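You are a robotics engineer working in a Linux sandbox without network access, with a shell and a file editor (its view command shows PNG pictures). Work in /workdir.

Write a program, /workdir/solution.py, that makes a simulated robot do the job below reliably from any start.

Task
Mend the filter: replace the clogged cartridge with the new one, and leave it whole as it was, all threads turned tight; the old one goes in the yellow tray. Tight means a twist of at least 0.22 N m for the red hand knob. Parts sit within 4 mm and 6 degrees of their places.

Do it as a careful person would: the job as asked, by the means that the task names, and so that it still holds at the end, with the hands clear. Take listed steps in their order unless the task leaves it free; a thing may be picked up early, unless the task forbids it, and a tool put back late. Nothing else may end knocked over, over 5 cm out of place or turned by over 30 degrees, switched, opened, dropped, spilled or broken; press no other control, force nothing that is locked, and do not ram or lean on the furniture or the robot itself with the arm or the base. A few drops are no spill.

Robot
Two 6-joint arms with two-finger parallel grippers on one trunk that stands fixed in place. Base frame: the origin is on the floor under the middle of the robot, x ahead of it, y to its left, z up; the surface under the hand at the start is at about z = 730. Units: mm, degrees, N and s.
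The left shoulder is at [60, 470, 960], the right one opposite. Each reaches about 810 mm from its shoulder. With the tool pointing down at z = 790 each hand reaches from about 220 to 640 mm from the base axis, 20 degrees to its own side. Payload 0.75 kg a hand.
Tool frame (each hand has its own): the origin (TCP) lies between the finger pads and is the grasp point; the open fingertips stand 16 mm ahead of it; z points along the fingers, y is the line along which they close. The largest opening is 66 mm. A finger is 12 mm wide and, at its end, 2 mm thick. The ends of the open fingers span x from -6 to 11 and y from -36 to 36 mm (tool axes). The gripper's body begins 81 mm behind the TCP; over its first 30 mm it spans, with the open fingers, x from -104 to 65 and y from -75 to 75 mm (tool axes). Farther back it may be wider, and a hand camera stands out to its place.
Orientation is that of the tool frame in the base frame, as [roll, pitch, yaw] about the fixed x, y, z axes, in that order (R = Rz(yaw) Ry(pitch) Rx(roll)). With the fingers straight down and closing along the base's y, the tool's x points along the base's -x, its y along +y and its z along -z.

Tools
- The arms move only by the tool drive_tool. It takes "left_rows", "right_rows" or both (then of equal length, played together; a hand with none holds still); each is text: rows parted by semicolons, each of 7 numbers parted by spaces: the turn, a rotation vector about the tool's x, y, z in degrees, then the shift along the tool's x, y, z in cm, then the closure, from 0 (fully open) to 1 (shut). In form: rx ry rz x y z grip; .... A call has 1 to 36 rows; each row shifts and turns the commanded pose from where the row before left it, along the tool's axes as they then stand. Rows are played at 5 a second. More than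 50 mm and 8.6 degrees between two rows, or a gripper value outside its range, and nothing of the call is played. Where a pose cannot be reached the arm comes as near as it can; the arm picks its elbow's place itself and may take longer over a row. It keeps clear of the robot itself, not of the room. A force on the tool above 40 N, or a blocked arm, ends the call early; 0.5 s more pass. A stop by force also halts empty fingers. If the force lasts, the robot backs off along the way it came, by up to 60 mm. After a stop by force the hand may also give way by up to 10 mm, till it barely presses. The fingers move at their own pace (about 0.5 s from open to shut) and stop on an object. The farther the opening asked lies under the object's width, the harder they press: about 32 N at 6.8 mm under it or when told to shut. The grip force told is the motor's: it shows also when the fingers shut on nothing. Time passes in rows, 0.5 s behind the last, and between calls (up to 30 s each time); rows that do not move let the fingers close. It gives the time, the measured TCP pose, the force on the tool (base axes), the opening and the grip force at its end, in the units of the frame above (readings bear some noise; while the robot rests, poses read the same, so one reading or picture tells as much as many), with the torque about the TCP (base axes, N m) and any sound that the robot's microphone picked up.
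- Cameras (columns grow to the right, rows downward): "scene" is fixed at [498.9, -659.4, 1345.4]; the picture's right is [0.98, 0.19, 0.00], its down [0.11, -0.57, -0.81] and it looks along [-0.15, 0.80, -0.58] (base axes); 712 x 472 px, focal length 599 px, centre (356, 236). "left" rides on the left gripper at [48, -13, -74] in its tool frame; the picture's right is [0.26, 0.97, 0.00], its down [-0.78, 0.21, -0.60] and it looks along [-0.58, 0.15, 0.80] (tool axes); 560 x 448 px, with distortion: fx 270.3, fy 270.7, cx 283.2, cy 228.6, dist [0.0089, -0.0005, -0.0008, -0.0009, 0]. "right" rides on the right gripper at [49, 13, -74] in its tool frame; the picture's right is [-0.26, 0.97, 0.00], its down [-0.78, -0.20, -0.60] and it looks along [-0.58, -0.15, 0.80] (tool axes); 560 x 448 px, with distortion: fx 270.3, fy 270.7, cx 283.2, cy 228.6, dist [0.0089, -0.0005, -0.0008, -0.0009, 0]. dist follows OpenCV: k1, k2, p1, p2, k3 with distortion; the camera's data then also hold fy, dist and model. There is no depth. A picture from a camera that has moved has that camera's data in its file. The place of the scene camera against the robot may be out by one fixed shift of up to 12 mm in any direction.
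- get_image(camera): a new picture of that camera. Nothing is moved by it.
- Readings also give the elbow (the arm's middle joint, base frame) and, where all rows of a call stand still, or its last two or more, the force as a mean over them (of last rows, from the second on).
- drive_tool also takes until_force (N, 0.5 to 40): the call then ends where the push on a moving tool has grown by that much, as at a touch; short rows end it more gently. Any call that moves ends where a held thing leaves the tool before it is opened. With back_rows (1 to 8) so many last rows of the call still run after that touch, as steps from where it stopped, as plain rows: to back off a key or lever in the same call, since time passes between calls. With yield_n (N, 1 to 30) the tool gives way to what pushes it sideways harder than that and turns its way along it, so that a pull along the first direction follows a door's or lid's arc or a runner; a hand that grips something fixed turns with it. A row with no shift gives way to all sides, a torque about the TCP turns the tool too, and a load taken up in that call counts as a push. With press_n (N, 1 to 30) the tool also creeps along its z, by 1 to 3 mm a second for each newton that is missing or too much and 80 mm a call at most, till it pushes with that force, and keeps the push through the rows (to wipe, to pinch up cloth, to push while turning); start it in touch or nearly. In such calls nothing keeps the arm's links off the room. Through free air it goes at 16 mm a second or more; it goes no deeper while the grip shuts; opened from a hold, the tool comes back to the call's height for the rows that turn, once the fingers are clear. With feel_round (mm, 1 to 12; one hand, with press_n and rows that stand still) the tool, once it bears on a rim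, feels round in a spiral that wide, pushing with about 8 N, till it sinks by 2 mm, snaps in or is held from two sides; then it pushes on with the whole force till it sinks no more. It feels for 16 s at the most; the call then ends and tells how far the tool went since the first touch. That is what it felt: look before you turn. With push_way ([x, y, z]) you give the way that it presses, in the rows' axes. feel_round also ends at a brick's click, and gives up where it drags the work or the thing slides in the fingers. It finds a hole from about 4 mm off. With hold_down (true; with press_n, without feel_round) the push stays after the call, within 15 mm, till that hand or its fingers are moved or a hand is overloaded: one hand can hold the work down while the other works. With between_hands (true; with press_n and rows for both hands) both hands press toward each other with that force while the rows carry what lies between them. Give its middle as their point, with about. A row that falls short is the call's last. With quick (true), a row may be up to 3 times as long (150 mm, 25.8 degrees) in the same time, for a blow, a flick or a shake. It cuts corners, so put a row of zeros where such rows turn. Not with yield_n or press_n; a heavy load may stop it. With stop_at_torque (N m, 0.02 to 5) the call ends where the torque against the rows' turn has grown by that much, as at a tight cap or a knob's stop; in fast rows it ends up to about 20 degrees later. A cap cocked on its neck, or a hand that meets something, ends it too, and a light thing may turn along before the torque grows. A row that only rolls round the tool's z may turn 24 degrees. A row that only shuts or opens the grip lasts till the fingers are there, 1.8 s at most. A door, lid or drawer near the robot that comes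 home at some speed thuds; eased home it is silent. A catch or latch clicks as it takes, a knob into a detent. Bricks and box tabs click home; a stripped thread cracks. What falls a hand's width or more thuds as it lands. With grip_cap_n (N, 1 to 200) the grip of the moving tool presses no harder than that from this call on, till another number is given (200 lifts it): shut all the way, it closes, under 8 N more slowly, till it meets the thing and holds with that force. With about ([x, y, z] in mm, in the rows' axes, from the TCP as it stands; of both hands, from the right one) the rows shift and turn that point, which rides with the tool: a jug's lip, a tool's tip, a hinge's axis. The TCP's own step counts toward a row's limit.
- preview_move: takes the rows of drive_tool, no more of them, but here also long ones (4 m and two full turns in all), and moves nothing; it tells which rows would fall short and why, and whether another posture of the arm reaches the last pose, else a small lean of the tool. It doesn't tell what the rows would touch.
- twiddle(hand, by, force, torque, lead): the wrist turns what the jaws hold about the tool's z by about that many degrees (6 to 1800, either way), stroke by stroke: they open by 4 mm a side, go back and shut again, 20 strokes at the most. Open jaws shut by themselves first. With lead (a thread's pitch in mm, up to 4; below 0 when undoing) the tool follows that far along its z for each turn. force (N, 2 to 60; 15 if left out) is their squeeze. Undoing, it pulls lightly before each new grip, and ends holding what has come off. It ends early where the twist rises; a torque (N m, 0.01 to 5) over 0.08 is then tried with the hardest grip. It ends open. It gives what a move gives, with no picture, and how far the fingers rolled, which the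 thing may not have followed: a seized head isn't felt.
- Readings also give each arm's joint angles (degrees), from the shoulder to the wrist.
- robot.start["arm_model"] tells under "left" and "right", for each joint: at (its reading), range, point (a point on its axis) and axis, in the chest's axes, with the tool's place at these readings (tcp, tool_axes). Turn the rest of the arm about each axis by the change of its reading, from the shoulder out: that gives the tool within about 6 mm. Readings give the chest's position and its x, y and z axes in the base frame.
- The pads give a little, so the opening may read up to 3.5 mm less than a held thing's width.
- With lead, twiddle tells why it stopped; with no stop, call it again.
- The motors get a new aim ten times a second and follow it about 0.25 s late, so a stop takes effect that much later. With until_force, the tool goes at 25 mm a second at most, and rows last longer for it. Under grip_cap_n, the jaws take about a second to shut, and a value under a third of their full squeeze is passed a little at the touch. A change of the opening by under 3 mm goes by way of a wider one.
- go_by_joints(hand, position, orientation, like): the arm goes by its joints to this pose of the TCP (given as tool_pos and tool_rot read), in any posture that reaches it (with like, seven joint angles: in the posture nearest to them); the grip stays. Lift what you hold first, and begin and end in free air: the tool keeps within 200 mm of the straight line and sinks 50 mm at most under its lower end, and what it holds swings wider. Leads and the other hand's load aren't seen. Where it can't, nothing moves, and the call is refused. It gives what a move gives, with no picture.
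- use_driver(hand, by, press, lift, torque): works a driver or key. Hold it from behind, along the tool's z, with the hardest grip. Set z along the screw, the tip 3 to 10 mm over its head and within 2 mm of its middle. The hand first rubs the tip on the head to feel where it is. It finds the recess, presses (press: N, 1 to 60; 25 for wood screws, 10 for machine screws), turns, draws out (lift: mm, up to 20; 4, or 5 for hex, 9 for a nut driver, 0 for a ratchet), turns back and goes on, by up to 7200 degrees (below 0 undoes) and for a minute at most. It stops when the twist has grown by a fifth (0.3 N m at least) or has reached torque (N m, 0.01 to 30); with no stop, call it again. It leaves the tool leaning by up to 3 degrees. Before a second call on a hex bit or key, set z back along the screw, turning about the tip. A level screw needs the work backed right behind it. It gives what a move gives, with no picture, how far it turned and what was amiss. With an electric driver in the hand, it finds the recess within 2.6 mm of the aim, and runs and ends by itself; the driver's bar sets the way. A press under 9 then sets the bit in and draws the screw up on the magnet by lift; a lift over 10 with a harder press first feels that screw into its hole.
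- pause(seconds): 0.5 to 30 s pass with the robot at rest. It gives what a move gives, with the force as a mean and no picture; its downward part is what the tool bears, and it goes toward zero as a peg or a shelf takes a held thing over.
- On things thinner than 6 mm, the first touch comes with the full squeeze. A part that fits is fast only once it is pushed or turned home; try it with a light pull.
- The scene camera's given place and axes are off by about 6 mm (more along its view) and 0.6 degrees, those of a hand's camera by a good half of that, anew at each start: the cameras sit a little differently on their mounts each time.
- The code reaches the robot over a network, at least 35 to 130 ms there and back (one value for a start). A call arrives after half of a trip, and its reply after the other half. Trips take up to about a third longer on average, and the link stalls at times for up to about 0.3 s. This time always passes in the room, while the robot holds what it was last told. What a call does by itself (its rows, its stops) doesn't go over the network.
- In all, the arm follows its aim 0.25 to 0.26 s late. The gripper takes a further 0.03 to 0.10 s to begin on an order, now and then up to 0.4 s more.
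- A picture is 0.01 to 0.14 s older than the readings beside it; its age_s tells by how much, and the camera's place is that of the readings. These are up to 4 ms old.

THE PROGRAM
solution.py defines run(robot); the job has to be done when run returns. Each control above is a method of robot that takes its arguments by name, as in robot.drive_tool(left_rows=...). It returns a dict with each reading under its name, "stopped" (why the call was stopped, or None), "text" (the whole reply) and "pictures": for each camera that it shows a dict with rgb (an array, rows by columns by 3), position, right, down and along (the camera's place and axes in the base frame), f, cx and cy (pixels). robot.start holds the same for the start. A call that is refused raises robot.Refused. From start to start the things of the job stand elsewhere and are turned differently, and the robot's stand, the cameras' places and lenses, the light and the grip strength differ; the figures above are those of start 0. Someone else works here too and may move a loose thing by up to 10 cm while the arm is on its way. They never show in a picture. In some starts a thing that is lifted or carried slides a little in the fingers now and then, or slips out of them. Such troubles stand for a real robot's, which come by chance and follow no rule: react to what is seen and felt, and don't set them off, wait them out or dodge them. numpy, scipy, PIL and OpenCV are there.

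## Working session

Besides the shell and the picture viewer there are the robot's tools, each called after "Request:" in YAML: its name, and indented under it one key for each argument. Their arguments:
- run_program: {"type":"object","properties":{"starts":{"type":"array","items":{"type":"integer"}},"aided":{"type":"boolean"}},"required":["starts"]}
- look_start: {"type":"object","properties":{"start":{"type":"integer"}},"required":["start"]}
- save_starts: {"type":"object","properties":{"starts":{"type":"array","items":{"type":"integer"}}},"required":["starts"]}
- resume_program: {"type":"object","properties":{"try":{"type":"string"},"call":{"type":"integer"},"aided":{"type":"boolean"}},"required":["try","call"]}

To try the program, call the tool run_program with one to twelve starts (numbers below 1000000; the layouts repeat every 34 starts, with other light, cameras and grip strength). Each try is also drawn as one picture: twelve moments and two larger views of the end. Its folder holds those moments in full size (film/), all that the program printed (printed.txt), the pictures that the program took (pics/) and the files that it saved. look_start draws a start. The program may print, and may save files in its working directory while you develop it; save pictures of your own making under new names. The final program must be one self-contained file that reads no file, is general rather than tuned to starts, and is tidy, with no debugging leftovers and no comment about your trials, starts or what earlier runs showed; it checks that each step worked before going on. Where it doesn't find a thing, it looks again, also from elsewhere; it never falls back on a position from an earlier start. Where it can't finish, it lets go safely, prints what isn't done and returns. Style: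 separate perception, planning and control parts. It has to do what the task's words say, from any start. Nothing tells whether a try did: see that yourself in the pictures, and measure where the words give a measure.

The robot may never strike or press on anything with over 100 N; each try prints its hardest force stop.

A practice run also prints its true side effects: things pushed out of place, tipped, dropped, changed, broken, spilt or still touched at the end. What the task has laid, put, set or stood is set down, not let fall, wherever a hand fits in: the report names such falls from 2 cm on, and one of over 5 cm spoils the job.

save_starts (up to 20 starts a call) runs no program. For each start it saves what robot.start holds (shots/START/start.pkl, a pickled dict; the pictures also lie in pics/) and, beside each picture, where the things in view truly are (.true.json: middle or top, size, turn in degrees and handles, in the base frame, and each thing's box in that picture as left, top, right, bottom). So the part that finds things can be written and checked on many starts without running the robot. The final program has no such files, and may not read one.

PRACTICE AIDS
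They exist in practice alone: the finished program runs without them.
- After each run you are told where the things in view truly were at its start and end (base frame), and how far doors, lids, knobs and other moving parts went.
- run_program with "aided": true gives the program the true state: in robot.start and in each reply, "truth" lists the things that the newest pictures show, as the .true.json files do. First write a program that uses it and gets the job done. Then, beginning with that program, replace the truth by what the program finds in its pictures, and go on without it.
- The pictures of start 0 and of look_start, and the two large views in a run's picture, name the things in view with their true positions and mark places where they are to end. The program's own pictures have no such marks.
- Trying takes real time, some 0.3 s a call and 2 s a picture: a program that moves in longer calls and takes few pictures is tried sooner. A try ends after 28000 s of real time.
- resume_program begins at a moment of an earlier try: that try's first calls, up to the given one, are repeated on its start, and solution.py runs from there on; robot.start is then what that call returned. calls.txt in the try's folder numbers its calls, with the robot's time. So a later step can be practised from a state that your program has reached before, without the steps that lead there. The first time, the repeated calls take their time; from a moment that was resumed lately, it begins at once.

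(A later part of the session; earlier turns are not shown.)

View /tmp/m.png

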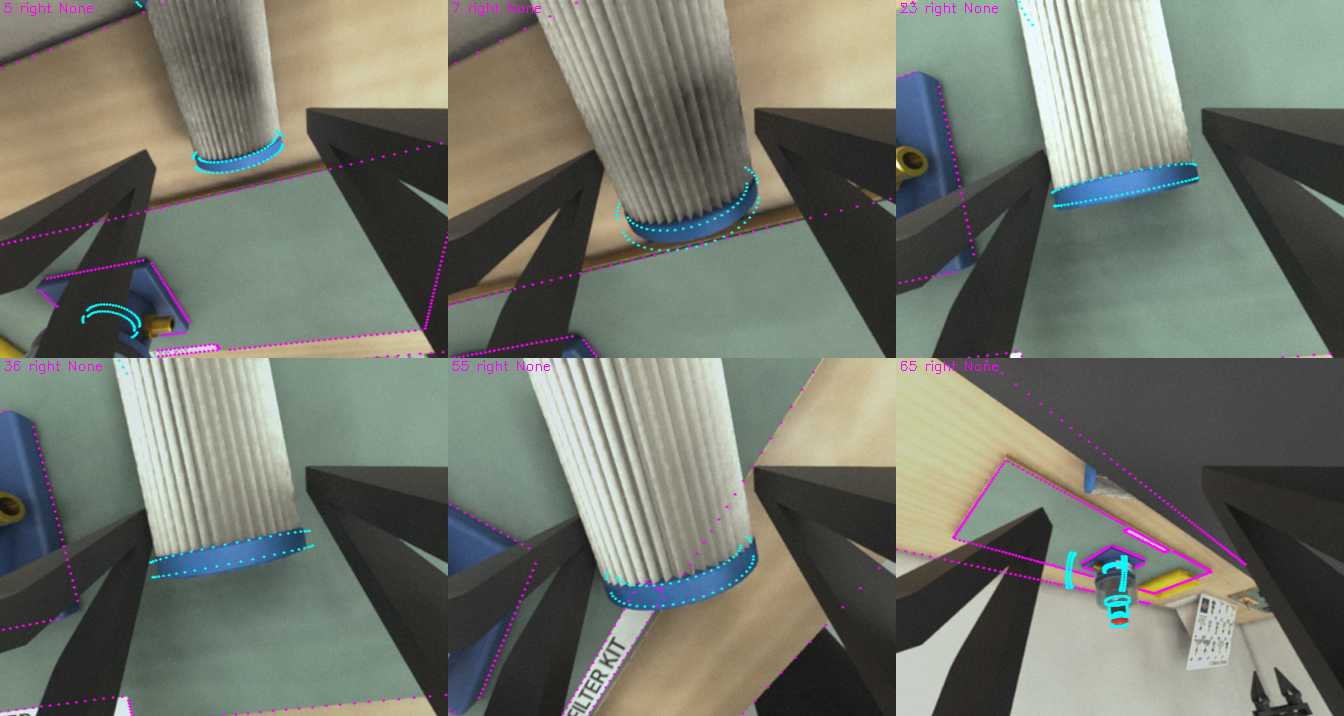

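```bash
cd /workdir && wc -l src/*.py && ls dev | head -80 && cat dev/final.sh && cat src/a_head.py src/b_vision.py
```

```text
  163 src/a_head.py
  279 src/b_vision.py
  114 src/c_models.py
  399 src/d_scene.py
  353 src/e_plan.py
  222 src/f_control.py
  495 src/g_job.py
 2025 total
ck.py
e1.py
e2.py
e3.py
e4.py
e5.py
e6.py
e7.py
e8.py
e9.py
ed.py
eq.py
ev.py
ev2.py
fev.py
fev.sh
final.sh
final_018.py
fingers.py
hand.py
kin.py
lib.py
mc.py
mcrun.sh
mk.sh
mock.py
mont.py
moved.py
paper.py
pot.py
rec.py
resume.txt
sag.py
shape.py
sm.sh
src_old
src_v2
src_v3
src_v4
src_v5
src_v6
src_v7
src_v8
t1.py
t2.py
t3.py
t4.py
t5.py
t6.py
t_start.py
t_view.py
tr.sh
v.py
v0.py
v1.py
vl.py
xlib.py
z.py
#!/bin/bash
cd /workdir; cat src/*.py | grep -v 'picture.board, picture.plate = board, plate' > solution.py; python3 -m py_compile solution.py && awk 'length>120' solution.py | wc -l
"""Replace the clogged cartridge of the dust filter and close the filter again.

All places are given in the kit frame: its origin lies on the floor under the filter's
stud, x points across the board to the wall, y along the board to the tray, z up.
Units are mm, degrees, N and N m.
"""
from collections import namedtuple
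from functools import lru_cache
from itertools import chain, product, takewhile

import cv2
import numpy as np
from scipy.linalg import block_diag
from scipy.ndimage import gaussian_filter1d
from scipy.spatial.transform import Rotation

# ======================================================================================
# Geometry
# ======================================================================================

EX, EY, EZ = np.eye(3)
UPSIDE_DOWN = np.diag([-1.0, 1.0, -1.0])
SWIVEL, SHOULDER, ELBOW, FOREARM, WRIST, ROLL = range(6)


def vec(*values):
    return np.array(values, float)


def norm(v):
    return np.linalg.norm(v, axis=-1)


def unit(v):
    v = np.asarray(v, float)
    return v / (norm(v)[..., None] + 1e-12)


def turn(rotvec):
    return Rotation.from_rotvec(np.asarray(rotvec, float), degrees=True).as_matrix()


def rotvec(matrix):
    return Rotation.from_matrix(matrix).as_rotvec(degrees=True)


def turn_onto(a, b):
    """The smallest rotation that takes direction a to direction b."""
    axis = np.cross(a, b)
    return turn(unit(axis) * np.degrees(np.arctan2(norm(axis), np.dot(a, b))))


def level(angle):
    """The level unit vector at this angle from x."""
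    return vec(np.cos(np.radians(angle)), np.sin(np.radians(angle)), 0)


def bearing(v):
    return float(np.degrees(np.arctan2(v[1], v[0])))


def wrapped(angle, period=360):
    return (angle + period / 2) % period - period / 2


def angle_between(a, b):
    return float(np.degrees(np.arctan2(norm(np.cross(a, b)), np.dot(a, b))))


class Pose:
    """A rigid transform; `a @ b` chains two of them, `a(points)` maps points."""

    def __init__(self, p=(0, 0, 0), R=None):
        self.p = np.array(p, float)
        self.R = np.eye(3) if R is None else np.array(R, float)

    def __matmul__(self, other):
        return Pose(self.p + self.R @ other.p, self.R @ other.R)

    def __call__(self, points):
        return np.asarray(points, float) @ self.R.T + self.p

    @property
    def axis(self):
        return self.R[:, 2]

    def inverse(self):
        return Pose(-self.R.T @ self.p, self.R.T)

    def shifted(self, step):
        return Pose(self.p + step, self.R)

    def nudged(self, twist):
        """Turned about its own origin by twist[:3] and shifted by twist[3:]."""
        return Pose(self.p + twist[3:6], turn(twist[:3]) @ self.R)

    def spun(self, angle):
        """Turned about its own z."""
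        return Pose(self.p, self.R @ turn(angle * EZ))

    def twist_to(self, other):
        return np.r_[rotvec(other.R @ self.R.T), other.p - self.p]


class Kinematics:
    """One arm's six joints, from the robot's own arm model, in the base frame.

    On either arm the last joint's angle is counted so that it grows as a screw is undone.
    """

    def __init__(self, start, side):
        model = start["arm_model"][side]
        chest = Pose(start["chest position"], np.array(start["chest axes"]).T)
        tool_axes = Rotation.from_matrix(np.array(model["tool_axes"]).T).as_matrix()
        self.tool = chest @ Pose(model["tcp"], tool_axes)
        self.joints = [i for i, (lo, hi) in enumerate(model["range"]) if hi > lo]
        axes = unit(np.array(model["axis"])[self.joints] @ chest.R.T)
        self.signs = np.r_[np.ones(ROLL), -np.sign(axes[ROLL] @ self.tool.axis)]
        self.axes = axes * self.signs[:, None]
        self.rest = self.angles(model["at"])
        self.limits = np.sort(np.array(model["range"], float)[self.joints] * self.signs[:, None])
        self.points = chest(model["point"])[self.joints]
        self.shoulder = self.points[SHOULDER]

    def angles(self, readings):
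        return np.array(readings, float)[self.joints] * self.signs

    def chain(self, q):
        """The tool's pose, and each joint's axis and a point on it."""
        R, t, axes, points = np.eye(3), np.zeros(3), [], []
        for Q, axis, point in zip(turn(self.axes * (q - self.rest)[:, None]), self.axes, self.points):
            axes.append(R @ axis)
            points.append(R @ point + t)
            R, t = R @ Q, t + R @ (point - Q @ point)
        return Pose(t, R) @ self.tool, np.array(axes), np.array(points)

    def forward(self, q):
        return self.chain(q)[0]

    def velocities(self, q, point=(0, 0, 0)):
        """The tool's turn and the shift of a point in its frame for one degree of each joint."""
        pose, axes, points = self.chain(q)
        return pose, np.vstack([axes.T, np.radians(np.cross(axes, pose(point) - points)).T])

    def inverse(self, goal, q):
        """The joint angles near q that come closest to the goal, and by how much they miss it."""
        weight, q = vec(4, 4, 4, 1, 1, 1), q.copy()
        pose, J = self.velocities(q)
        q[ROLL] += rotvec(goal.R @ (turn_onto(pose.axis, goal.axis) @ pose.R).T) @ J[:3, ROLL]
        for _ in range(40):
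            pose, J = self.velocities(q)
            error, J = pose.twist_to(goal) * weight, J * weight[:, None]
            step = np.linalg.solve(J.T @ J + np.eye(6) * (0.01 + 0.01 * norm(error)), J.T @ error)
            q, before = q + step * min(1, 15 / (abs(step).max() + 1e-9)), q
            q[:ROLL] = np.clip(q[:ROLL], *self.limits[:ROLL].T)
            if abs(q - before).max() < 2e-3:
                break
        if q[WRIST] < 0:
            q[FOREARM:] = wrapped(q[FOREARM] + 180), -q[WRIST], q[ROLL] + 180
        q[ROLL] = wrapped(q[ROLL])
        return q, float(norm(error))


# ======================================================================================
# Perception: pictures, model edges and fitting
# ======================================================================================

COLOURS = {
    "board": (122, 141, 127), "wood": (195, 176, 138), "wall": (186, 187, 173),
    "label": (225, 230, 225), "pot": (62, 80, 125), "tray": (225, 220, 65),
    "knob": (205, 75, 70), "cap": (65, 130, 195), "black": (40, 40, 38),
    "neck": (65, 64, 62), "brass": (200, 160, 50), "steel": (170, 170, 165),
    "paper": (80, 77, 68), "dirt": (33, 33, 30),
}
GLOSSY, MIRRORING, PLEATED = ("knob",), ("brass",), ("paper", "dirt")


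def tone(rgb):
    """Colour as (damped brightness, capped redness, blueness), little changed by light and glare."""
    red, green, blue = np.moveaxis(np.log(np.asarray(rgb, np.float32) + 10), -1, 0)
    return np.stack([0.35 * green, np.minimum(red - green, 0.65), blue - green], -1)


TONES = {name: tone(rgb) for name, rgb in COLOURS.items()}
TONES[None] = np.full(3, np.nan, np.float32)


def alike(tones, wanted):
    """Whether tones are the wanted ones; a grey has to be met more closely than a strong colour."""
    off, strength = tones - wanted, 0.3 * norm(wanted[..., 1:])
    return np.hypot(off[..., 0] / (0.25 + strength), norm(off[..., 1:]) / (0.08 + strength)) < 1


def sample(image, pixels):
    pixels = pixels.astype(np.float32)
    return cv2.remap(image, pixels[..., 0], pixels[..., 1], cv2.INTER_LINEAR, borderMode=cv2.BORDER_REPLICATE)


class Picture:
    """One picture with its lens; `camera` is the camera's pose as far as it is known."""

    def __init__(self, data, gain=1.0):
        self.rgb = np.asarray(data["rgb"], np.float32) * np.float32(gain)
        self.size = vec(*self.rgb.shape[1::-1])
        self.focal = vec(data["f"], data.get("fy", data["f"]))
        self.centre = vec(data["cx"], data["cy"]) - 0.5
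        self.dist = np.array(data.get("dist", np.zeros(5)), float)
        axes = np.column_stack([data["right"], data["down"], data["along"]])
        self.told = Pose(data["position"], Rotation.from_matrix(axes).as_matrix())
        self.camera = self.told
        self.tones = tone(cv2.GaussianBlur(self.rgb, (0, 0), 1.0))
        self.covered = np.zeros(self.rgb.shape[:2], np.uint8)

    def pixels(self, seen):
        """Where points that are given in the camera's frame show."""
        depth = np.maximum(seen[..., 2], 1e-3)
        x, y = seen[..., 0] / depth, seen[..., 1] / depth
        k1, k2, p1, p2 = self.dist[:4]
        r2 = np.minimum(x * x + y * y, 6)
        radial = 1 + r2 * (k1 + k2 * r2)
        bent = np.stack([x * radial + 2 * p1 * x * y + p2 * (r2 + 2 * x * x),
                         y * radial + 2 * p2 * x * y + p1 * (r2 + 2 * y * y)], -1)
        return bent * self.focal + self.centre

    def project(self, points):
        return self.pixels(self.camera.inverse()(points))

    def shows(self, pixels, margin=3):
        inside = ((pixels > margin) & (pixels < self.size - 1 - margin)).all(-1)
        index = np.where(inside[..., None], pixels, 0).round().astype(int)
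        return inside & (self.covered[index[..., 1], index[..., 0]] == 0)

    def hull(self, seen):
        """The outline of a body, given by points in the camera's frame."""
        return cv2.convexHull(np.clip(self.pixels(seen), -3000, 3000).astype(np.int32))

    def cover(self, seen, rim=4):
        """Leaves out the part of the picture that this body hides."""
        hull = self.hull(seen)
        cv2.fillConvexPoly(self.covered, hull, 1)
        cv2.polylines(self.covered, [hull], True, 1, 2 * rim)

    def rays(self, pixels):
        K = np.array([[self.focal[0], 0, self.centre[0]], [0, self.focal[1], self.centre[1]], [0, 0, 1]])
        flat = cv2.undistortPoints(np.asarray(pixels, float).reshape(-1, 1, 2), K, self.dist)[:, 0]
        return np.column_stack([flat, np.ones(len(flat))]) @ self.camera.R.T

    def on_level(self, pixels, z):
        """The points at height z that show at these pixels."""
        rays = self.rays(pixels)
        return self.camera.p + rays * ((z - self.camera.p[2]) / np.minimum(rays[:, 2:], -1e-3))


class Edges:
    """Points on a model's edges: tangent, the way to the inner side, and both sides' tones."""

    def __init__(self, points=(), tangents=EX, inward=EY, inner=None, outer=None):
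        self.points = np.asarray(points, float).reshape(-1, 3)
        parts = [TONES[t] if t is None or isinstance(t, str) else t for t in (inner, outer)]
        self.tangents, self.inward, self.inner, self.outer = (
            np.broadcast_to(part, self.points.shape) for part in (tangents, inward, *parts))

    def _parts(self):
        return self.points, self.tangents, self.inward, self.inner, self.outer

    def __len__(self):
        return len(self.points)

    def __getitem__(self, chosen):
        return Edges(*(part[chosen] for part in self._parts()))

    def __add__(self, other):
        return Edges(*(np.vstack(pair) for pair in zip(self._parts(), other._parts())))

    def within(self, colours):
        """Which points have one of these colours on their inner side."""
        return np.any([(self.inner == TONES[name]).all(1) for name in colours], 0)

    def placed(self, pose):
        return Edges(pose(self.points), self.tangents @ pose.R.T, self.inward @ pose.R.T, self.inner, self.outer)


def line_edge(a, b, inward, inner, outer, count):
    a, b = np.asarray(a, float), np.asarray(b, float)
    share = (np.arange(count)[:, None] + 0.5) / count
    return Edges(a + share * (b - a), unit(b - a), np.asarray(inward, float), inner, outer)


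def behind_cylinder(points, eye, foot, radius, height):
    """Which points an upright cylinder hides from the eye."""
    way = eye - points
    rise = np.where(abs(way[:, 2]) < 1e-6, 1e-6, way[:, 2])
    span = np.sort(np.clip([(foot[2] + h - points[:, 2]) / rise for h in (0, height)], 0, 1), axis=0)
    offset = points[:, :2] - foot[:2]
    nearest = np.clip(-(offset * way[:, :2]).sum(1) / ((way[:, :2] ** 2).sum(1) + 1e-9), *span)
    return (norm(offset + nearest[:, None] * way[:, :2]) < radius) & (span[1] > span[0])


def edge_frames(picture, edges, to_camera):
    """Each edge point's pixel, its outward normal and tangent there, and whether it is in view."""
    seen = to_camera(edges.points)
    at = picture.pixels(seen)
    along = unit(picture.pixels(to_camera(edges.points + 0.3 * edges.tangents)) - at)
    normal = np.column_stack([-along[:, 1], along[:, 0]])
    inward = picture.pixels(to_camera(edges.points + 0.3 * edges.inward)) - at
    normal *= np.where((normal * inward).sum(1) > 0, -1, 1)[:, None]
    return at, normal, along, (seen[:, 2] > 15) & picture.shows(at)


def edge_score(a, b, inner, outer):
    """How well tones a and b fit the two sides of an edge; an unknown outer side is any other tone."""
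    least = np.where(np.isnan(outer[..., 0]), 0.26, 0.12)
    outer = np.where(np.isnan(outer), b, outer)
    step = inner - outer
    size = np.maximum(norm(step), least)
    strength = ((a - b) * step).sum(-1) / size ** 2
    astray = norm(a - b - strength[..., None] * step) / size
    misfit = np.maximum(norm(a - inner), norm(b - outer)) / (0.17 + 0.25 * size)
    return np.clip(strength, 0, 1.2) * np.exp(-0.5 * ((astray / 0.6) ** 2 + misfit ** 2))


def find_edges(picture, at, normal, along, inner, outer, reach):
    """Searches along each normal; gives the edge's offset in pixels and how well it fits."""
    gap = 4
    steps = np.arange(-reach - 3, reach + 3.01, 0.5)
    line = at[:, None] + steps[:, None] * normal[:, None]
    profile = sum(sample(picture.rgb, line + k * along[:, None]) for k in (-1.2, 0, 1.2)) / 3
    tones = tone(profile)
    score = edge_score(tones[:, :-2 * gap], tones[:, 2 * gap:], inner[:, None], outer[:, None])
    best = (score * np.exp(-0.5 * (steps[gap:-gap] / (1.5 * reach)) ** 2)).argmax(1)
    rows = np.arange(len(at))
    contrast = profile[rows, best] - profile[rows, best + 2 * gap]
    slope = -gaussian_filter1d((profile * contrast[:, None]).sum(2), 1.6, axis=1, order=1, mode="nearest")
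    near = abs(np.arange(len(steps)) - (best + gap)[:, None]) <= gap
    peak = np.clip(np.where(near, slope, -np.inf).argmax(1), 1, len(steps) - 2)
    before, top, after = (slope[rows, peak + k] for k in (-1, 0, 1))
    fine = np.clip(0.5 * (before - after) / np.minimum(before - 2 * top + after, -1e-9), -1, 1)
    return steps[peak] + 0.5 * fine, score[rows, best] * (top >= before) * (top >= after)


class Estimate:
    """A pose with the covariance of its turn and shift."""

    def __init__(self, pose, covariance):
        self.pose, self.covariance = pose, covariance


class Match:
    """How many of a model's edge points were looked for in a picture, and how many agree."""

    def __init__(self, count, tried):
        self.count, self.tried, self.share = count, tried, count / max(tried, 1)


def spread(*deviations):
    return np.diag(np.square(np.array(deviations, float)))


SEARCH_STAGES = ((18, 6), (12, 4), (8, 2), (5, 1), (3, 0.6), (2, 0.4))     # reach and tolerance in pixels


GLARE = 0.15        # the weight of an outline that is found too far in, where glare hides a glossy part's rim

Pairs = namedtuple("Pairs", "points found normals glossy tried")


def fit_poses(priors, views, reach=12):
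    """Refines several estimates together; gives them and a Match for each view.

    A view is (picture, model, place): model(eye) gives the edges that show from a point in the
    model's frame, and place(*poses) maps that frame into the camera's.
    """
    prior = block_diag(*(np.linalg.inv(estimate.covariance) for estimate in priors))
    twist = np.zeros(len(prior))

    def poses(guess):
        return [estimate.pose.nudged(part) for estimate, part in zip(priors, guess.reshape(-1, 6))]

    def misses(guess):
        moved = poses(guess)
        return [((picture.pixels(place(*moved)(pair.points)) - pair.found) * pair.normals).sum(1)
                for (picture, _, place), pair in zip(views, pairs)]

    for search, tolerance in (stage for stage in SEARCH_STAGES if stage[0] <= reach):
        pairs = [pair_edges(picture, model, place(*poses(twist)), search) for picture, model, place in views]
        miss = np.concatenate(misses(twist))
        J = np.column_stack([(np.concatenate(misses(twist + 1e-3 * e)) - miss) / 1e-3 for e in np.eye(len(twist))])
        glossy = np.concatenate([pair.glossy for pair in pairs])
        for _ in range(4):
            weight = np.where(glossy & (miss > 0.3), GLARE, 1) / (1 + (miss / tolerance) ** 2)
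            information = J.T @ (weight[:, None] * J) + prior
            step = -np.linalg.solve(information, J.T @ (weight * miss) + prior @ twist)
            twist, miss = twist + step, miss + J @ step
    covariance = np.linalg.inv(information)
    estimates = [Estimate(pose, covariance[6 * k:6 * k + 6, 6 * k:6 * k + 6]) for k, pose in enumerate(poses(twist))]
    matches = []
    for miss, (picture, _, place), pair in zip(misses(twist), views, pairs):
        tolerance = np.maximum(0.8, 0.5 * picture.focal[0] / place(*poses(twist))(pair.points)[:, 2])
        matches.append(Match(int((abs(miss - 0.5 * tolerance * pair.glossy) < tolerance).sum()), pair.tried))
    return estimates, matches


def pair_edges(picture, model, to_camera, reach):
    """A model's points, the pixels where their edges were found, the normals there, and how many should show."""
    edges = model(to_camera.inverse().p)
    at, normal, along, shown = edge_frames(picture, edges, to_camera)
    edges, at, normal, along = edges[shown], at[shown], normal[shown], along[shown]
    if not len(edges):
        return Pairs(edges.points, at, normal, np.zeros(0, bool), 0)
    offset, score = find_edges(picture, at, normal, along, edges.inner, edges.outer, reach)
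    good = score > 0.2
    found, tried = at + offset[:, None] * normal, (1 - edges.within(PLEATED) - edges.within(MIRRORING) / 2).sum()
    return Pairs(edges.points[good], found[good], normal[good], edges.within(GLOSSY)[good], tried)


def rate_guesses(picture, model, places, gap=4):
    """How well a model's edges agree with the picture at each of many similar places in the camera's frame."""
    middle = places[len(places) // 2]
    edges = model(middle.inverse().p)
    if not len(edges):
        return np.zeros(len(places))
    normal = edge_frames(picture, edges, middle)[1]
    seen = np.array([place(edges.points) for place in places])
    at = picture.pixels(seen)
    score = edge_score(sample(picture.tones, at - gap * normal), sample(picture.tones, at + gap * normal),
                       edges.inner, edges.outer)
    return (score * (seen[..., 2] > 15) * picture.shows(at)).sum(1)


def fit_pose(picture, model, place, covariance, guesses, reach=8, gap=4):
    """Takes the best of the guesses at one pose and refines it; gives an Estimate and a Match."""
    best = rate_guesses(picture, model, [place(guess) for guess in guesses], gap).argmax() if len(guesses) > 1 else 0
    estimates, matches = fit_poses([Estimate(guesses[best], covariance)], [(picture, model, place)], reach)
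    return estimates[0], matches[0]


def grid(*spans):
    """All combinations of offsets; each span is (largest offset, step). The middle row is zero."""
    axes = [np.arange(-(reach // step), reach // step + 1) * step for reach, step in spans]
    return np.stack(np.meshgrid(*axes, indexing="ij"), -1).reshape(-1, len(spans))
```

```bash
cd /workdir && cat src/c_models.py src/d_scene.py
```

```text
# ======================================================================================
# Perception: what the things look like
# ======================================================================================

BENCH_Z, BOARD_Z = 730.0, 742.0
BENCH_EDGE_X, BENCH_BACK_X, BENCH_END, WALL_X = -209.0, 225.3, 445.0, 229.0
BOARD = (-124.0, 104.0, 314.0)          # the green mat: near x, far x, half length
LABEL = (-121.5, -107.0, 75.0)          # the white label, likewise
PLATE = (55.0, 60.0, 10.0)              # the pot's foot plate: half widths, height
FULL_OPENING = 66.0

# dent: the depth between five lobes. bevel: by how much a smaller top face is narrower and higher.
Drum = namedtuple("Drum", "radius low high colour dent bevel", defaults=(0.0, None))


def drum_rings(drum, count=60):
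    """Points round each of a drum's rims, the lowest rim first."""
    angle = np.linspace(0, 2 * np.pi, count, endpoint=False)
    radius = drum.radius - drum.dent * (1 - np.cos(5 * angle)) / 2
    ring = radius[:, None] * np.column_stack([np.cos(angle), np.sin(angle), 0 * angle])
    rings = [ring + drum.low * EZ, ring + drum.high * EZ]
    if drum.bevel:
        rings.append(ring * (1 - drum.bevel[0] / drum.radius) + (drum.high + drum.bevel[1]) * EZ)
    return rings


def drum_edges(drum, eye):
    """A drum's outline as seen from the eye."""
    rings = drum_rings(drum)
    tangents = unit(np.roll(rings[0], -1, 0) - np.roll(rings[0], 1, 0))
    outward = np.cross(tangents, EZ)
    slopes = [outward, *(unit(upper - lower) for lower, upper in zip(rings, rings[1:])), -outward]
    edges = Edges()
    for ring, below, above in zip(rings, slopes, slopes[1:]):
        below_shows, above_shows = ((np.cross(tangents, slope) * (eye - ring)).sum(1) > 0 for slope in (below, above))
        rim = Edges(ring, tangents, np.where(above_shows[:, None], above, -below), drum.colour, None)
        edges += rim[below_shows != above_shows]
    if drum.colour not in PLEATED and not drum.dent and drum.high - drum.low > 8 and norm(eye[:2]) > drum.radius:
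        for side in (-1, 1):
            out = level(bearing(eye) + side * np.degrees(np.arccos(drum.radius / norm(eye[:2]))))
            foot = drum.radius * out
            edges += line_edge(foot + (drum.low + 1) * EZ, foot + (drum.high - 1) * EZ, -out, drum.colour, None, 6)
    return edges


def drum_faces(drum, eye):
    """Points inside a drum's outline as seen from the eye, with their colour as the inner side's."""
    radius = drum.radius - drum.dent
    ring = np.array([level(angle) for angle in range(0, 360, 20)])
    disc = radius * ring * np.resize((0.75, 0.35) if drum.dent else 0.7, (len(ring), 1))
    faces = [(disc + drum.low * EZ, -EZ), (disc + drum.high * EZ, EZ)]
    faces += [(radius * ring + z * EZ, ring) for z in np.arange(drum.low + 5, drum.high - 4, 8)]
    points = [points[(unit(eye - points) * normal).sum(1) > 0.35] for points, normal in faces]
    return Edges(np.vstack(points), inner=drum.colour)


def stack_points(drums, eye, features):
    """The edges or faces of a stack of drums, without what the drums hide, or all but hide, of each other."""
    shown = Edges()
    for drum in drums:
        own = features(drum, eye)
        for other in drums:
            if other is not drum:
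                radius = other.radius + 0.03 * np.maximum(0, abs(own.points[:, 2] - other.low) - 20)
                own = own[~behind_cylinder(own.points, eye, other.low * EZ, radius, other.high - other.low)]
        shown += own
    return shown


def board_edges(eye):
    """The edges of the fixed things: the mat, its label and the foot of the wall."""
    near, far, end = BOARD
    z = BOARD_Z
    edges = line_edge((far, -end, z), (far, end, z), -EX, "board", "wood", 90)
    edges += line_edge((BENCH_BACK_X, -450, BENCH_Z), (BENCH_BACK_X, 450, BENCH_Z), -EX, "wood", "wall", 70)
    edges += line_edge((BENCH_EDGE_X, -400, BENCH_Z), (BENCH_EDGE_X, 400, BENCH_Z), EX, "wood", None, 60)
    for x, inward in zip(LABEL[:2], (EX, -EX)):
        edges += line_edge((x, -LABEL[2], z), (x, LABEL[2], z), inward, "label", "board", 25)
    for side in (-1, 1):
        edges += line_edge((near, side * 85, z), (near, side * end, z), EX, "board", "wood", 35)
        edges += line_edge((near, side * end, z), (far, side * end, z), -side * EY, "board", "wood", 40)
        y = side * LABEL[2]
        edges += line_edge((LABEL[0] + 2, y, z), (LABEL[1] - 2, y, z), -side * EY, "label", "board", 6)
    return edges[~behind_cylinder(edges.points, eye, vec(0, 0, 750), 51, 108)]


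def pot_edges(eye):
    """The edges of the pot's foot plate, in the pot's frame."""
    edges = Edges()
    for side in (-1, 1):
        for out, across, reach, half in ((side * EX, EY, *PLATE[:2]), (side * EY, EX, *PLATE[1::-1])):
            middle = out * reach + EZ * (2 if eye @ out > reach else PLATE[2])
            edges += line_edge(middle - (half - 4) * across, middle + (half - 4) * across, -out, "pot", "board", 26)
    return edges[~behind_cylinder(edges.points, eye, 8 * EZ, 51, 108)]


def finger_corners(side, opening, back):
    """Where a finger's two long outline edges are, this far back from its tip, in the tool frame."""
    y, z = opening / 2, 14.95 - back
    return (vec(-0.74 - 0.350 * back, side * (y - 0.08 + 0.095 * back), z),
            vec(8.83 + 0.211 * back, side * (y + 2.47 + 0.402 * back), z))


def finger_edges(eye):
    """The outline of the open fingers in the hand's camera."""
    edges = Edges()
    for side in (-1, 1):
        far, near = zip(*(finger_corners(side, FULL_OPENING, back) for back in (3, 30, 50)))
        edges += line_edge((0.3, side * 33, 14.95), (7.8, side * 33, 14.95), -EZ, "black", None, 10)
        edges += line_edge(far[0], far[2], EX, "black", None, 22)
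        edges += line_edge(near[0], near[1], -EX, "black", None, 20)
    return edges


# ======================================================================================
# Perception: where the things are
# ======================================================================================

STUD_TOP, NIPPLE_Z = 142.0, 33.0        # above the pot's foot
POT_BODY = (50.0, 63.0)                 # radius, height
NIPPLE_END = 69.0                       # from the pot's axis, along y
TRAY = (85.0, 60.0, 30.0)               # half widths, height
TRAY_Y, TRAY_FLOOR = 245.0, 746.0


class Trouble(Exception):
    """A step did not work."""


class Part:
    """A round part. Its frame has the origin in the middle of its foot and z along its axis.

    bulk: cylinders on its foot that hold it, each as radius and height, the widest first.
    seat: the foot's height above the pot's foot when it is fitted. bore: the height at which
    it meets the stud's tip. grip: the height of the grasp point. lean: how the fingers lean on
    it. rests: the ways in which it can lie, each as its tilt and the height of its origin.
    """

    def __init__(self, name, drums, bulk, seat=0, bore=0, grip=0, lean=0, rests=(), reversible=False):
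        self.name, self.drums, self.rests, self.reversible = name, drums, rests, reversible
        self.seat, self.bore, self.grip, self.lean = seat, bore, grip, lean
        self.bulk, self.radius, self.height = bulk, bulk[0][0], bulk[-1][1]
        self.head = drums[-1]
        self.width = 2 * self.head.radius - self.head.dent - 1
        self.spins = range(-36, 36, 12) if self.head.dent else [0]
        self.pose = None
        self.fitted = self.fallen = False       # on the stud; not set down since it last slipped

    def edges(self, eye):
        return stack_points(self.drums, eye, drum_edges)

    def faces(self, eye):
        return stack_points(self.drums, eye, drum_faces)

    def hull(self):
        return np.vstack([ring for drum in self.drums for ring in drum_rings(drum, 20)])

    @property
    def upright(self):
        return angle_between(self.pose.axis, EZ) < 15

    @property
    def middle(self):
        return self.middle_at(self.pose)

    def middle_at(self, pose):
        return pose(self.height / 2 * EZ)

    @property
    def step(self):
        """The turn from one even grasp on its lobes to the next, or 0 where any grasp will do."""
        return 36 if self.head.dent and self.upright else 0

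    def rest_height(self, tilt):
        """The height of its origin when it touches the floor with this tilt."""
        cos, sin, _ = level(tilt)
        return max(radius * sin - min(0, height * cos) for radius, height in self.bulk)

    def end_for_end(self, pose):
        return pose @ Pose(self.height * EZ, UPSIDE_DOWN)


def make_cartridge(name, colour):
    drums = [Drum(27, 0, 4.5, "cap"), Drum(23.5, 4.5, 80.5, colour), Drum(27, 80.5, 85, "cap")]
    return Part(name, drums, [(27, 85)], seat=20, grip=71, lean=-12, rests=[(0, 0), (90, 26.5)], reversible=True)


def make_hood():
    drums = [Drum(20, 57.7, 77, "neck")]
    return Part("hood", drums, [(49, 40), (40, 52), (30, 57), (20, 77)], seat=54, bore=57, grip=76, lean=-12, rests=[(0, 0), (90, 48)])


def make_knob():
    drums = [Drum(8.6, 0.4, 9, "brass"), Drum(20.1, 10, 21, "knob", 3.25, (3, 3))]
    return Part("knob", drums, [(20, 24)], seat=131, grip=20, rests=[(0, 0), (45, 5.7), (90, 16.5), (180, 24)])


def stud_edges(eye):
    """The outline of the stud's tip against the hood's neck, in the hood's frame."""
    edges = drum_edges(Drum(4, 78, 87, "steel", 0, (1, 1)), eye)
    return Edges(edges.points, edges.tangents, edges.inward, "steel", "neck")[edges.points[:, 2] > 78.5]


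def likeness(tones, colour, tolerance=0.2):
    return np.exp(-0.5 * (norm(tones - TONES[colour]) / tolerance) ** 2)


def on_board(points, margin=0.0):
    x, y = points[..., 0], points[..., 1]
    return (x > BOARD[0] + margin) & (x < BOARD[1] - margin) & (abs(y) < BOARD[2] - margin)


def in_tray(points, tray, margin=0.0):
    return (abs(tray.inverse()(points)[..., :2]) < np.array(TRAY[:2]) - margin).all(-1)


def locate_kit(pictures):
    """The kit's origin in the base frame, roughly: where the colours of mat, bench and tray fit best."""
    names = ("board", "wood", "tray", "wall")
    points = np.column_stack([grid((200, 25), (400, 25)), np.full(17 * 33, BOARD_Z)])
    points = points[(norm(points[:, :2]) > 100) & (points[:, 0] > -180)]
    expected = np.where(in_tray(points, Pose(TRAY_Y * EY)), 2, np.where(on_board(points), 0, 1))
    points = np.vstack([points, [(WALL_X, y, BENCH_Z + 40) for y in range(-400, 401, 25)]])
    expected = np.r_[expected, np.full(33, 3)]
    origins = np.column_stack([grid((200, 10), (350, 10)) + (450, 0), np.zeros(41 * 71)])
    total = np.zeros(len(origins))
    for picture in pictures:
        alike = np.array([likeness(picture.tones, name) for name in names])
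        kinds = np.where(alike.max(0) > 0.3, alike.argmax(0), -1)
        at = picture.project(origins[:, None] + points)
        shown = picture.shows(at)
        index = np.where(shown[..., None], at, 0).astype(int)
        kind = kinds[index[..., 1], index[..., 0]]
        total += (np.where(kind == expected, np.where(expected == 1, 0.5, 1), -1) * (kind >= 0) * shown).sum(1)
    return origins[total.argmax()]


class Scene:
    """What is known of the things on the bench, in the kit frame."""

    def __init__(self):
        self.pot = Pose(BOARD_Z * EZ)
        self.tray = Pose(vec(0, TRAY_Y, BOARD_Z))
        self.stud_play = np.zeros(3)        # from the fitted hood's axis to the stud's
        self.stand = None                   # the upper front edge of the robot's own base plate
        self.old, self.new = make_cartridge("old cartridge", "dirt"), make_cartridge("new cartridge", "paper")
        self.hood, self.knob = make_hood(), make_knob()
        self.parts = [self.old, self.new, self.hood, self.knob]
        for part in (self.old, self.hood, self.knob):
            part.pose, part.fitted = self.on_stud(part.seat), True

    def on_stud(self, height):
        return Pose(self.pot.p + height * EZ)

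    def over_stud(self, pose):
        return norm((pose.p - self.pot.p)[:2]) < 20

    def rise(self, part, pose=None):
        """How far a part on the stud is above its seat."""
        return (pose or part.pose).p[2] - self.pot.p[2] - part.seat

    def move_pot(self, pose):
        for part in self.parts:
            if part.fitted:
                part.pose = part.pose.shifted(pose.p - self.pot.p)
        self.pot = pose

    def floor(self, points):
        """The height of what a thing stands on there."""
        return np.where(in_tray(points, self.tray), TRAY_FLOOR, np.where(on_board(points), BOARD_Z, BENCH_Z))

    def unhidden(self, picture, pose, edges):
        """The points of a part at this pose that the pot does not hide."""
        return edges[~behind_cylinder(pose(edges.points), picture.camera.p, self.pot.p, *POT_BODY)]

    def model(self, picture, part, pose):
        return lambda eye: self.unhidden(picture, pose, part.edges(eye))

    def track(self, picture, part, pose):
        """Looks for a resting part close to this pose, upright if it may be; gives its pose and the Match."""
        model, priors, best = self.model(picture, part, pose), [(pose, spread(6, 6, 10, 6, 6, 4))], None
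        if angle_between(pose.axis, EZ) < 15:
            upright = Pose(pose.p, turn_onto(pose.axis, EZ) @ pose.R)
            priors.insert(0, (upright, spread(0.2, 0.2, 10, 6, 6, 3 if part.fitted else 1)))
        for prior, covariance in priors:
            guesses = [prior.spun(spin).shifted((*step, 0)) for spin in part.spins for step in grid((6, 2), (6, 2))]
            estimate, match = fit_pose(picture, model, picture.camera.inverse().__matmul__, covariance, guesses, 8, 3)
            if best is None or match.share > best[1].share + 0.15:
                best = estimate.pose, match
            if match.share > 0.72:
                break
        return best

    def quality(self, picture, part, pose, match):
        """How well both the outline and the colours of a part at this pose agree with the picture, from 0 to 1."""
        return min(match.share, 1) * self.face_share(picture, part, pose)

    def face_share(self, picture, part, pose):
        """The share of a part's faces that show in their own colours if it is at this pose."""
        faces = self.unhidden(picture, pose, part.faces(pose.inverse()(picture.camera.p)))
        at = picture.project(pose(faces.points))
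        shown = picture.shows(at)
        return np.mean(alike(sample(picture.tones, at[None, shown])[0], faces.inner[shown])) if shown.sum() > 5 else 0

    def patches(self, picture, part):
        """The middle pixels of the largest patches in the colour of a part's head that no other part explains."""
        mask = (alike(picture.tones, TONES[part.head.colour]) & (picture.covered == 0)).astype(np.uint8)
        for other in self.parts:
            if other is not part and other.pose is not None and other.head.colour == part.head.colour:
                cv2.fillConvexPoly(mask, picture.hull((picture.camera.inverse() @ other.pose)(other.hull())), 0)
        mask = cv2.morphologyEx(mask, cv2.MORPH_OPEN, np.ones((3, 3), np.uint8))
        _, _, stats, centres = cv2.connectedComponentsWithStats(mask)
        spots = picture.on_level(centres, BOARD_Z + part.height)
        likely = (stats[:, 4] > 50) & (spots[:, 0] > BENCH_EDGE_X - 40) & (norm(spots - picture.camera.p) < 700)
        return [centres[k] for k in np.argsort(-stats[:, 4]) if k and likely[k]][:6]

    def poses_at(self, picture, part, pixel, tilt, heights):
        """The two likeliest poses with this tilt for a part whose head shows at a pixel.

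        heights: of the part's origin over the floor; all but the first two count only on the pot.
        """
        head, to_camera, rated = (part.head.low + part.head.high) / 2 * EZ, picture.camera.inverse(), []
        for heading in np.linspace(0, 360, int(23.5 * level(tilt)[1]) + 1, endpoint=False):
            R = turn(heading * EZ) @ turn(tilt * EY)
            for k, rise in enumerate(np.add(heights, (R @ head)[2])):
                spot = picture.on_level([pixel], self.floor(picture.on_level([pixel], BOARD_Z + rise)[0]) + rise)[0]
                if BENCH_EDGE_X < spot[0] < WALL_X and (k < 2 or norm((spot - self.pot.p)[:2]) < 70):
                    poses = [Pose(spot - R @ head + (*step, 0), R) for step in grid((12, 4), (12, 4))]
                    rates = rate_guesses(picture, part.edges, [to_camera @ pose for pose in poses], 3)
                    if rates.max() > 10:
                        pose = poses[rates.argmax()]
                        rated.append((rates.max() * self.face_share(picture, part, pose), pose))
        return [pose for rate, pose in sorted(rated, key=lambda entry: -entry[0])[:2] if rate > 7]

    def sightings(self, picture, part):
        """The five likeliest poses of a part that may lie or lean anywhere in the picture, the best first."""
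        rests = [(tilt, [height]) for tilt, height in part.rests]
        for tilt in range(0, 181, 18):
            rests.append((tilt, part.rest_height(tilt) + np.arange(0, STUD_TOP if tilt <= 90 else 20, 13)))
        others, found = [other.middle for other in self.parts if other is not part and other.pose], []
        for pixel, rest in product(self.patches(picture, part), rests):
            for guess in self.poses_at(picture, part, pixel, *rest):
                pose, match = self.track(picture, part, guess)
                quality = self.quality(picture, part, pose, match)
                if match.count >= 28 and quality > 0.5 and all(norm(part.middle_at(pose) - p) > 25 for p in others):
                    found.append((match.count * quality, pose))
        return [pose for _, pose in sorted(found, key=lambda entry: -entry[0])[:5]]

    def confirm(self, first, second, part, guesses):
        """Fits a part to two pictures, whose cameras may disagree a little; tells whether it fits both."""
        best, disagreement = (0, None), Estimate(Pose(), spread(0.01, 0.01, 0.01, 1.5, 1.5, 1.5))
        for guess in guesses:
            views = [(first, self.model(first, part, guess), lambda pose, shift: first.camera.inverse() @ shift @ pose),
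                     (second, self.model(second, part, guess), lambda pose, _: second.camera.inverse() @ pose)]
            (fit, _), matches = fit_poses([Estimate(guess, spread(10, 10, 10, 8, 8, 8)), disagreement], views, 18)
            counts = [match.count for match in matches]
            qualities = [self.quality(view[0], part, fit.pose, match) for view, match in zip(views, matches)]
            if np.dot(counts, qualities) > max(best[0], 45) and min(qualities) > 0.45 and min(counts) >= 18:
                best = np.dot(counts, qualities), fit.pose
        return self.note(part, best[1])

    def note(self, part, pose):
        """Takes a pose, if there is one, as the part's; tells whether there was one.

        Of two like ends the foot is taken to be the lower one, or the one nearer to where the part fell from.
        """
        if pose is None:
            return False
        if part.reversible:
            lay = part.pose and abs(part.pose.axis[2]) < 0.5
            top = part.pose.axis if lay else part.middle_at(pose) - (part.pose or self.pot).p
            if (pose.axis[2] if abs(pose.axis[2]) > 0.3 else top[:2] @ pose.axis[:2]) < 0:
                pose = part.end_for_end(pose)
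        hull = pose(part.hull())
        part.pose = pose.shifted((min(0, WALL_X - hull[:, 0].max()), 0, max(0, BENCH_Z - hull[:, 2].min())))
        part.fitted = self.over_stud(pose) and part.upright
        return True

    def follow(self, picture, part, guesses=()):
        """Looks for a part at the guesses and where it was; notes its pose and tells whether it was found."""
        for guess in filter(None, [*guesses, part.pose]):
            pose, match = self.track(picture, part, guess)
            if match.count >= 22 and match.share > 0.6:
                return self.note(part, self.right_way_up(picture, part, pose))
        return False

    def right_way_up(self, picture, part, pose):
        """The knob has much the same outline either way up; gives the pose whose colours agree with the picture."""
        if part is not self.knob or self.over_stud(pose):
            return pose
        over = pose @ Pose((part.head.low + part.head.high) * EZ, turn(180 * EX))
        return over if self.face_share(picture, part, over) > self.face_share(picture, part, pose) + 0.25 else pose

    def find(self, picture, part):
        """Like follow, but a part that was over the stud is also looked for on it."""
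        if self.follow(picture, part):
            return True
        if part.pose is None or not self.over_stud(part.pose):
            return False
        self.find_pot(picture)
        return self.follow(picture, part, [self.on_stud(part.seat + rise) for rise in (0, 7, 14)])

    def find_stud(self, picture):
        """Where the stud's foot seems to be from this camera: by the fitted hood if it shows, else by the pot."""
        if self.hood.fitted:
            neck, match = self.track(picture, self.hood, self.hood.pose)
            if match.count >= 22 and match.share > 0.7:
                place = picture.camera.inverse().__matmul__
                stud, match = fit_pose(picture, stud_edges, place, spread(.01, .01, .01, 1, 1, .1), [neck], 3)
                if match.count >= 25 and norm(stud.pose.p - neck.p) < 1.5:
                    self.stud_play = stud.pose.p - neck.p
                return Pose((*(neck.p + self.stud_play)[:2], BOARD_Z))
        return self.on_stud(0)

    def find_pot(self, picture):
        """Looks for the pot's plate near its last place, then farther off; tells whether it was found."""
        place = picture.camera.inverse().__matmul__
        for reach, step, yaws in ((12, 2, (6, 3)), (108, 6, (30, 6))):
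            guesses = [self.pot.spun(yaw).shifted((x, y, 0)) for x, y, yaw in grid((reach, step), (reach, step), yaws)]
            pot, match = fit_pose(picture, pot_edges, place, spread(.01, .01, 5, 6, 6, .01), guesses, 8)
            if match.count >= 25 and match.share > 0.6:
                self.move_pot(pot.pose)
                return True
        return False

    def find_tray(self, picture):
        """Lays the tray's outline over the yellow in the picture; tells whether enough of it shows."""
        cell = 6
        spots = np.column_stack([grid((240, cell), (300, cell)) + (0, 200), np.full(81 * 101, BOARD_Z + TRAY[2] / 2)])
        seen = picture.camera.inverse()(spots).reshape(81, 101, 3)
        at = picture.pixels(seen)
        yellow = likeness(sample(picture.tones, at), "tray", 0.3) > 0.4
        votes = (np.where(yellow, 1, -1) * picture.shows(at) * (seen[..., 2] > 15)).astype(np.float32).ravel()
        present = votes[in_tray(spots, self.tray)].sum()
        best = present + 0.15 * abs(present), self.tray
        window = np.column_stack([grid((108, cell), (108, cell)), np.zeros(37 * 37)])
        for yaw in range(-90, 90, 6):
            outline = in_tray(window, Pose().spun(yaw)).reshape(37, 37).astype(np.float32)
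            score = cv2.filter2D(votes.reshape(81, 101), -1, outline, borderType=cv2.BORDER_CONSTANT).ravel()
            if score.max() > best[0]:
                best = score.max(), Pose((*spots[score.argmax(), :2], BOARD_Z)).spun(yaw)
        shows = best[0] * cell ** 2 > 0.4 * 4 * TRAY[0] * TRAY[1]
        if shows:
            self.tray = best[1]
        return shows


class HandCamera:
    """A hand's camera: measures how it sits on the hand, where the hand is and how a part sits in the fingers."""

    def __init__(self, mount):
        self.told_mount = self.mount = mount
        self.finger_count = 0
        self.gain = np.ones(3)

    def prepare(self, data, opening):
        """The picture with its colours evened out and the fingers left out."""
        picture = Picture(data, self.gain)
        if opening > FULL_OPENING - 0.5 and self.finger_count < 100:
            guesses = [self.told_mount.shifted(step) for step in grid((8, 2), (6, 2), (8, 2))]
            estimate, match = fit_pose(picture, finger_edges, Pose.inverse, spread(.25, .25, .25, 5, 5, 5), guesses, 18, 5)
            if match.count > max(self.finger_count, 60):
                self.mount, self.finger_count = estimate.pose, match.count
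        for side in (-1, 1):
            corners = [*finger_corners(side, opening, 0), *finger_corners(side, opening, 62), finger_corners(side, opening, 78)[0]]
            picture.cover(self.mount.inverse()(corners))
        return picture

    def measure_hold(self, picture, part, hold):
        """The held part's pose in the tool frame, or None; leaves the part out of the picture."""
        pivot = Pose(hold.inverse().p * EZ)
        to_camera, grasp = self.mount.inverse(), hold @ pivot
        covariance = spread(1, 3, 10, 3, 1.5, 3)

        def place(pose):
            return to_camera @ pose @ pivot.inverse()

        for slides in (np.zeros((1, 3)), grid((20, 5), (8, 2), (12, 3)), grid((20, 5), (8, 2), (9, 3)) + (0, 0, 21)):
            spins = part.spins if slides.any() else [0]
            guesses = [grasp.spun(spin).nudged(vec(0, tilt, 0, x, 0, z)) for spin in spins for tilt, x, z in slides]
            estimate, match = fit_pose(picture, part.edges, place, covariance, guesses, 12, 5)
            if match.count >= 20 and match.share > 0.6:
                picture.cover(place(estimate.pose)(part.hull()))
                return estimate.pose @ pivot.inverse()
        picture.cover(place(grasp)(part.hull()))
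        return None

    def locate(self, picture, tool, pot):
        """Refines the estimates of the tool and the pot; gives them and the Matches of board and pot."""
        def to_camera(pose, *_):
            return (pose @ self.mount).inverse()

        def all_edges(eye):
            return board_edges(eye) + pot_edges(pot.pose.inverse()(eye)).placed(pot.pose)

        doubt = np.sqrt(np.diag(tool.covariance)[:3].max() + np.diag(tool.covariance)[3:].max() / 25)
        if doubt > 0.8:
            axes, span = (tool.pose @ self.mount).R, min(3 * doubt, 12)
            guesses = [tool.pose.nudged(np.r_[axes @ step, 0, 0, 0]) for step in grid((span, 1), (span, 1), (min(span, 6), 2))]
            tool = Estimate(guesses[rate_guesses(picture, all_edges, [to_camera(g) for g in guesses]).argmax()], tool.covariance)
        views = [(picture, board_edges, to_camera), (picture, pot_edges, lambda hand, pose: to_camera(hand) @ pose)]
        return fit_poses([tool, pot], views, 18 if doubt > 3 else 12 if doubt > 0.8 else 8)

    def balance(self, picture):
        """Sets the colour gain by the green mat."""
        at = picture.project(np.column_stack([grid((90, 15), (300, 20)), np.full(13 * 31, BOARD_Z)]))
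        at = at[picture.shows(at)][None]
        if at.size:
            colours = sample(picture.rgb, at)[0][likeness(sample(picture.tones, at)[0], "board") > 0.4]
            if len(colours) > 40:
                self.gain = self.gain * (np.array(COLOURS["board"]) / np.median(colours, axis=0)) ** 0.7
```

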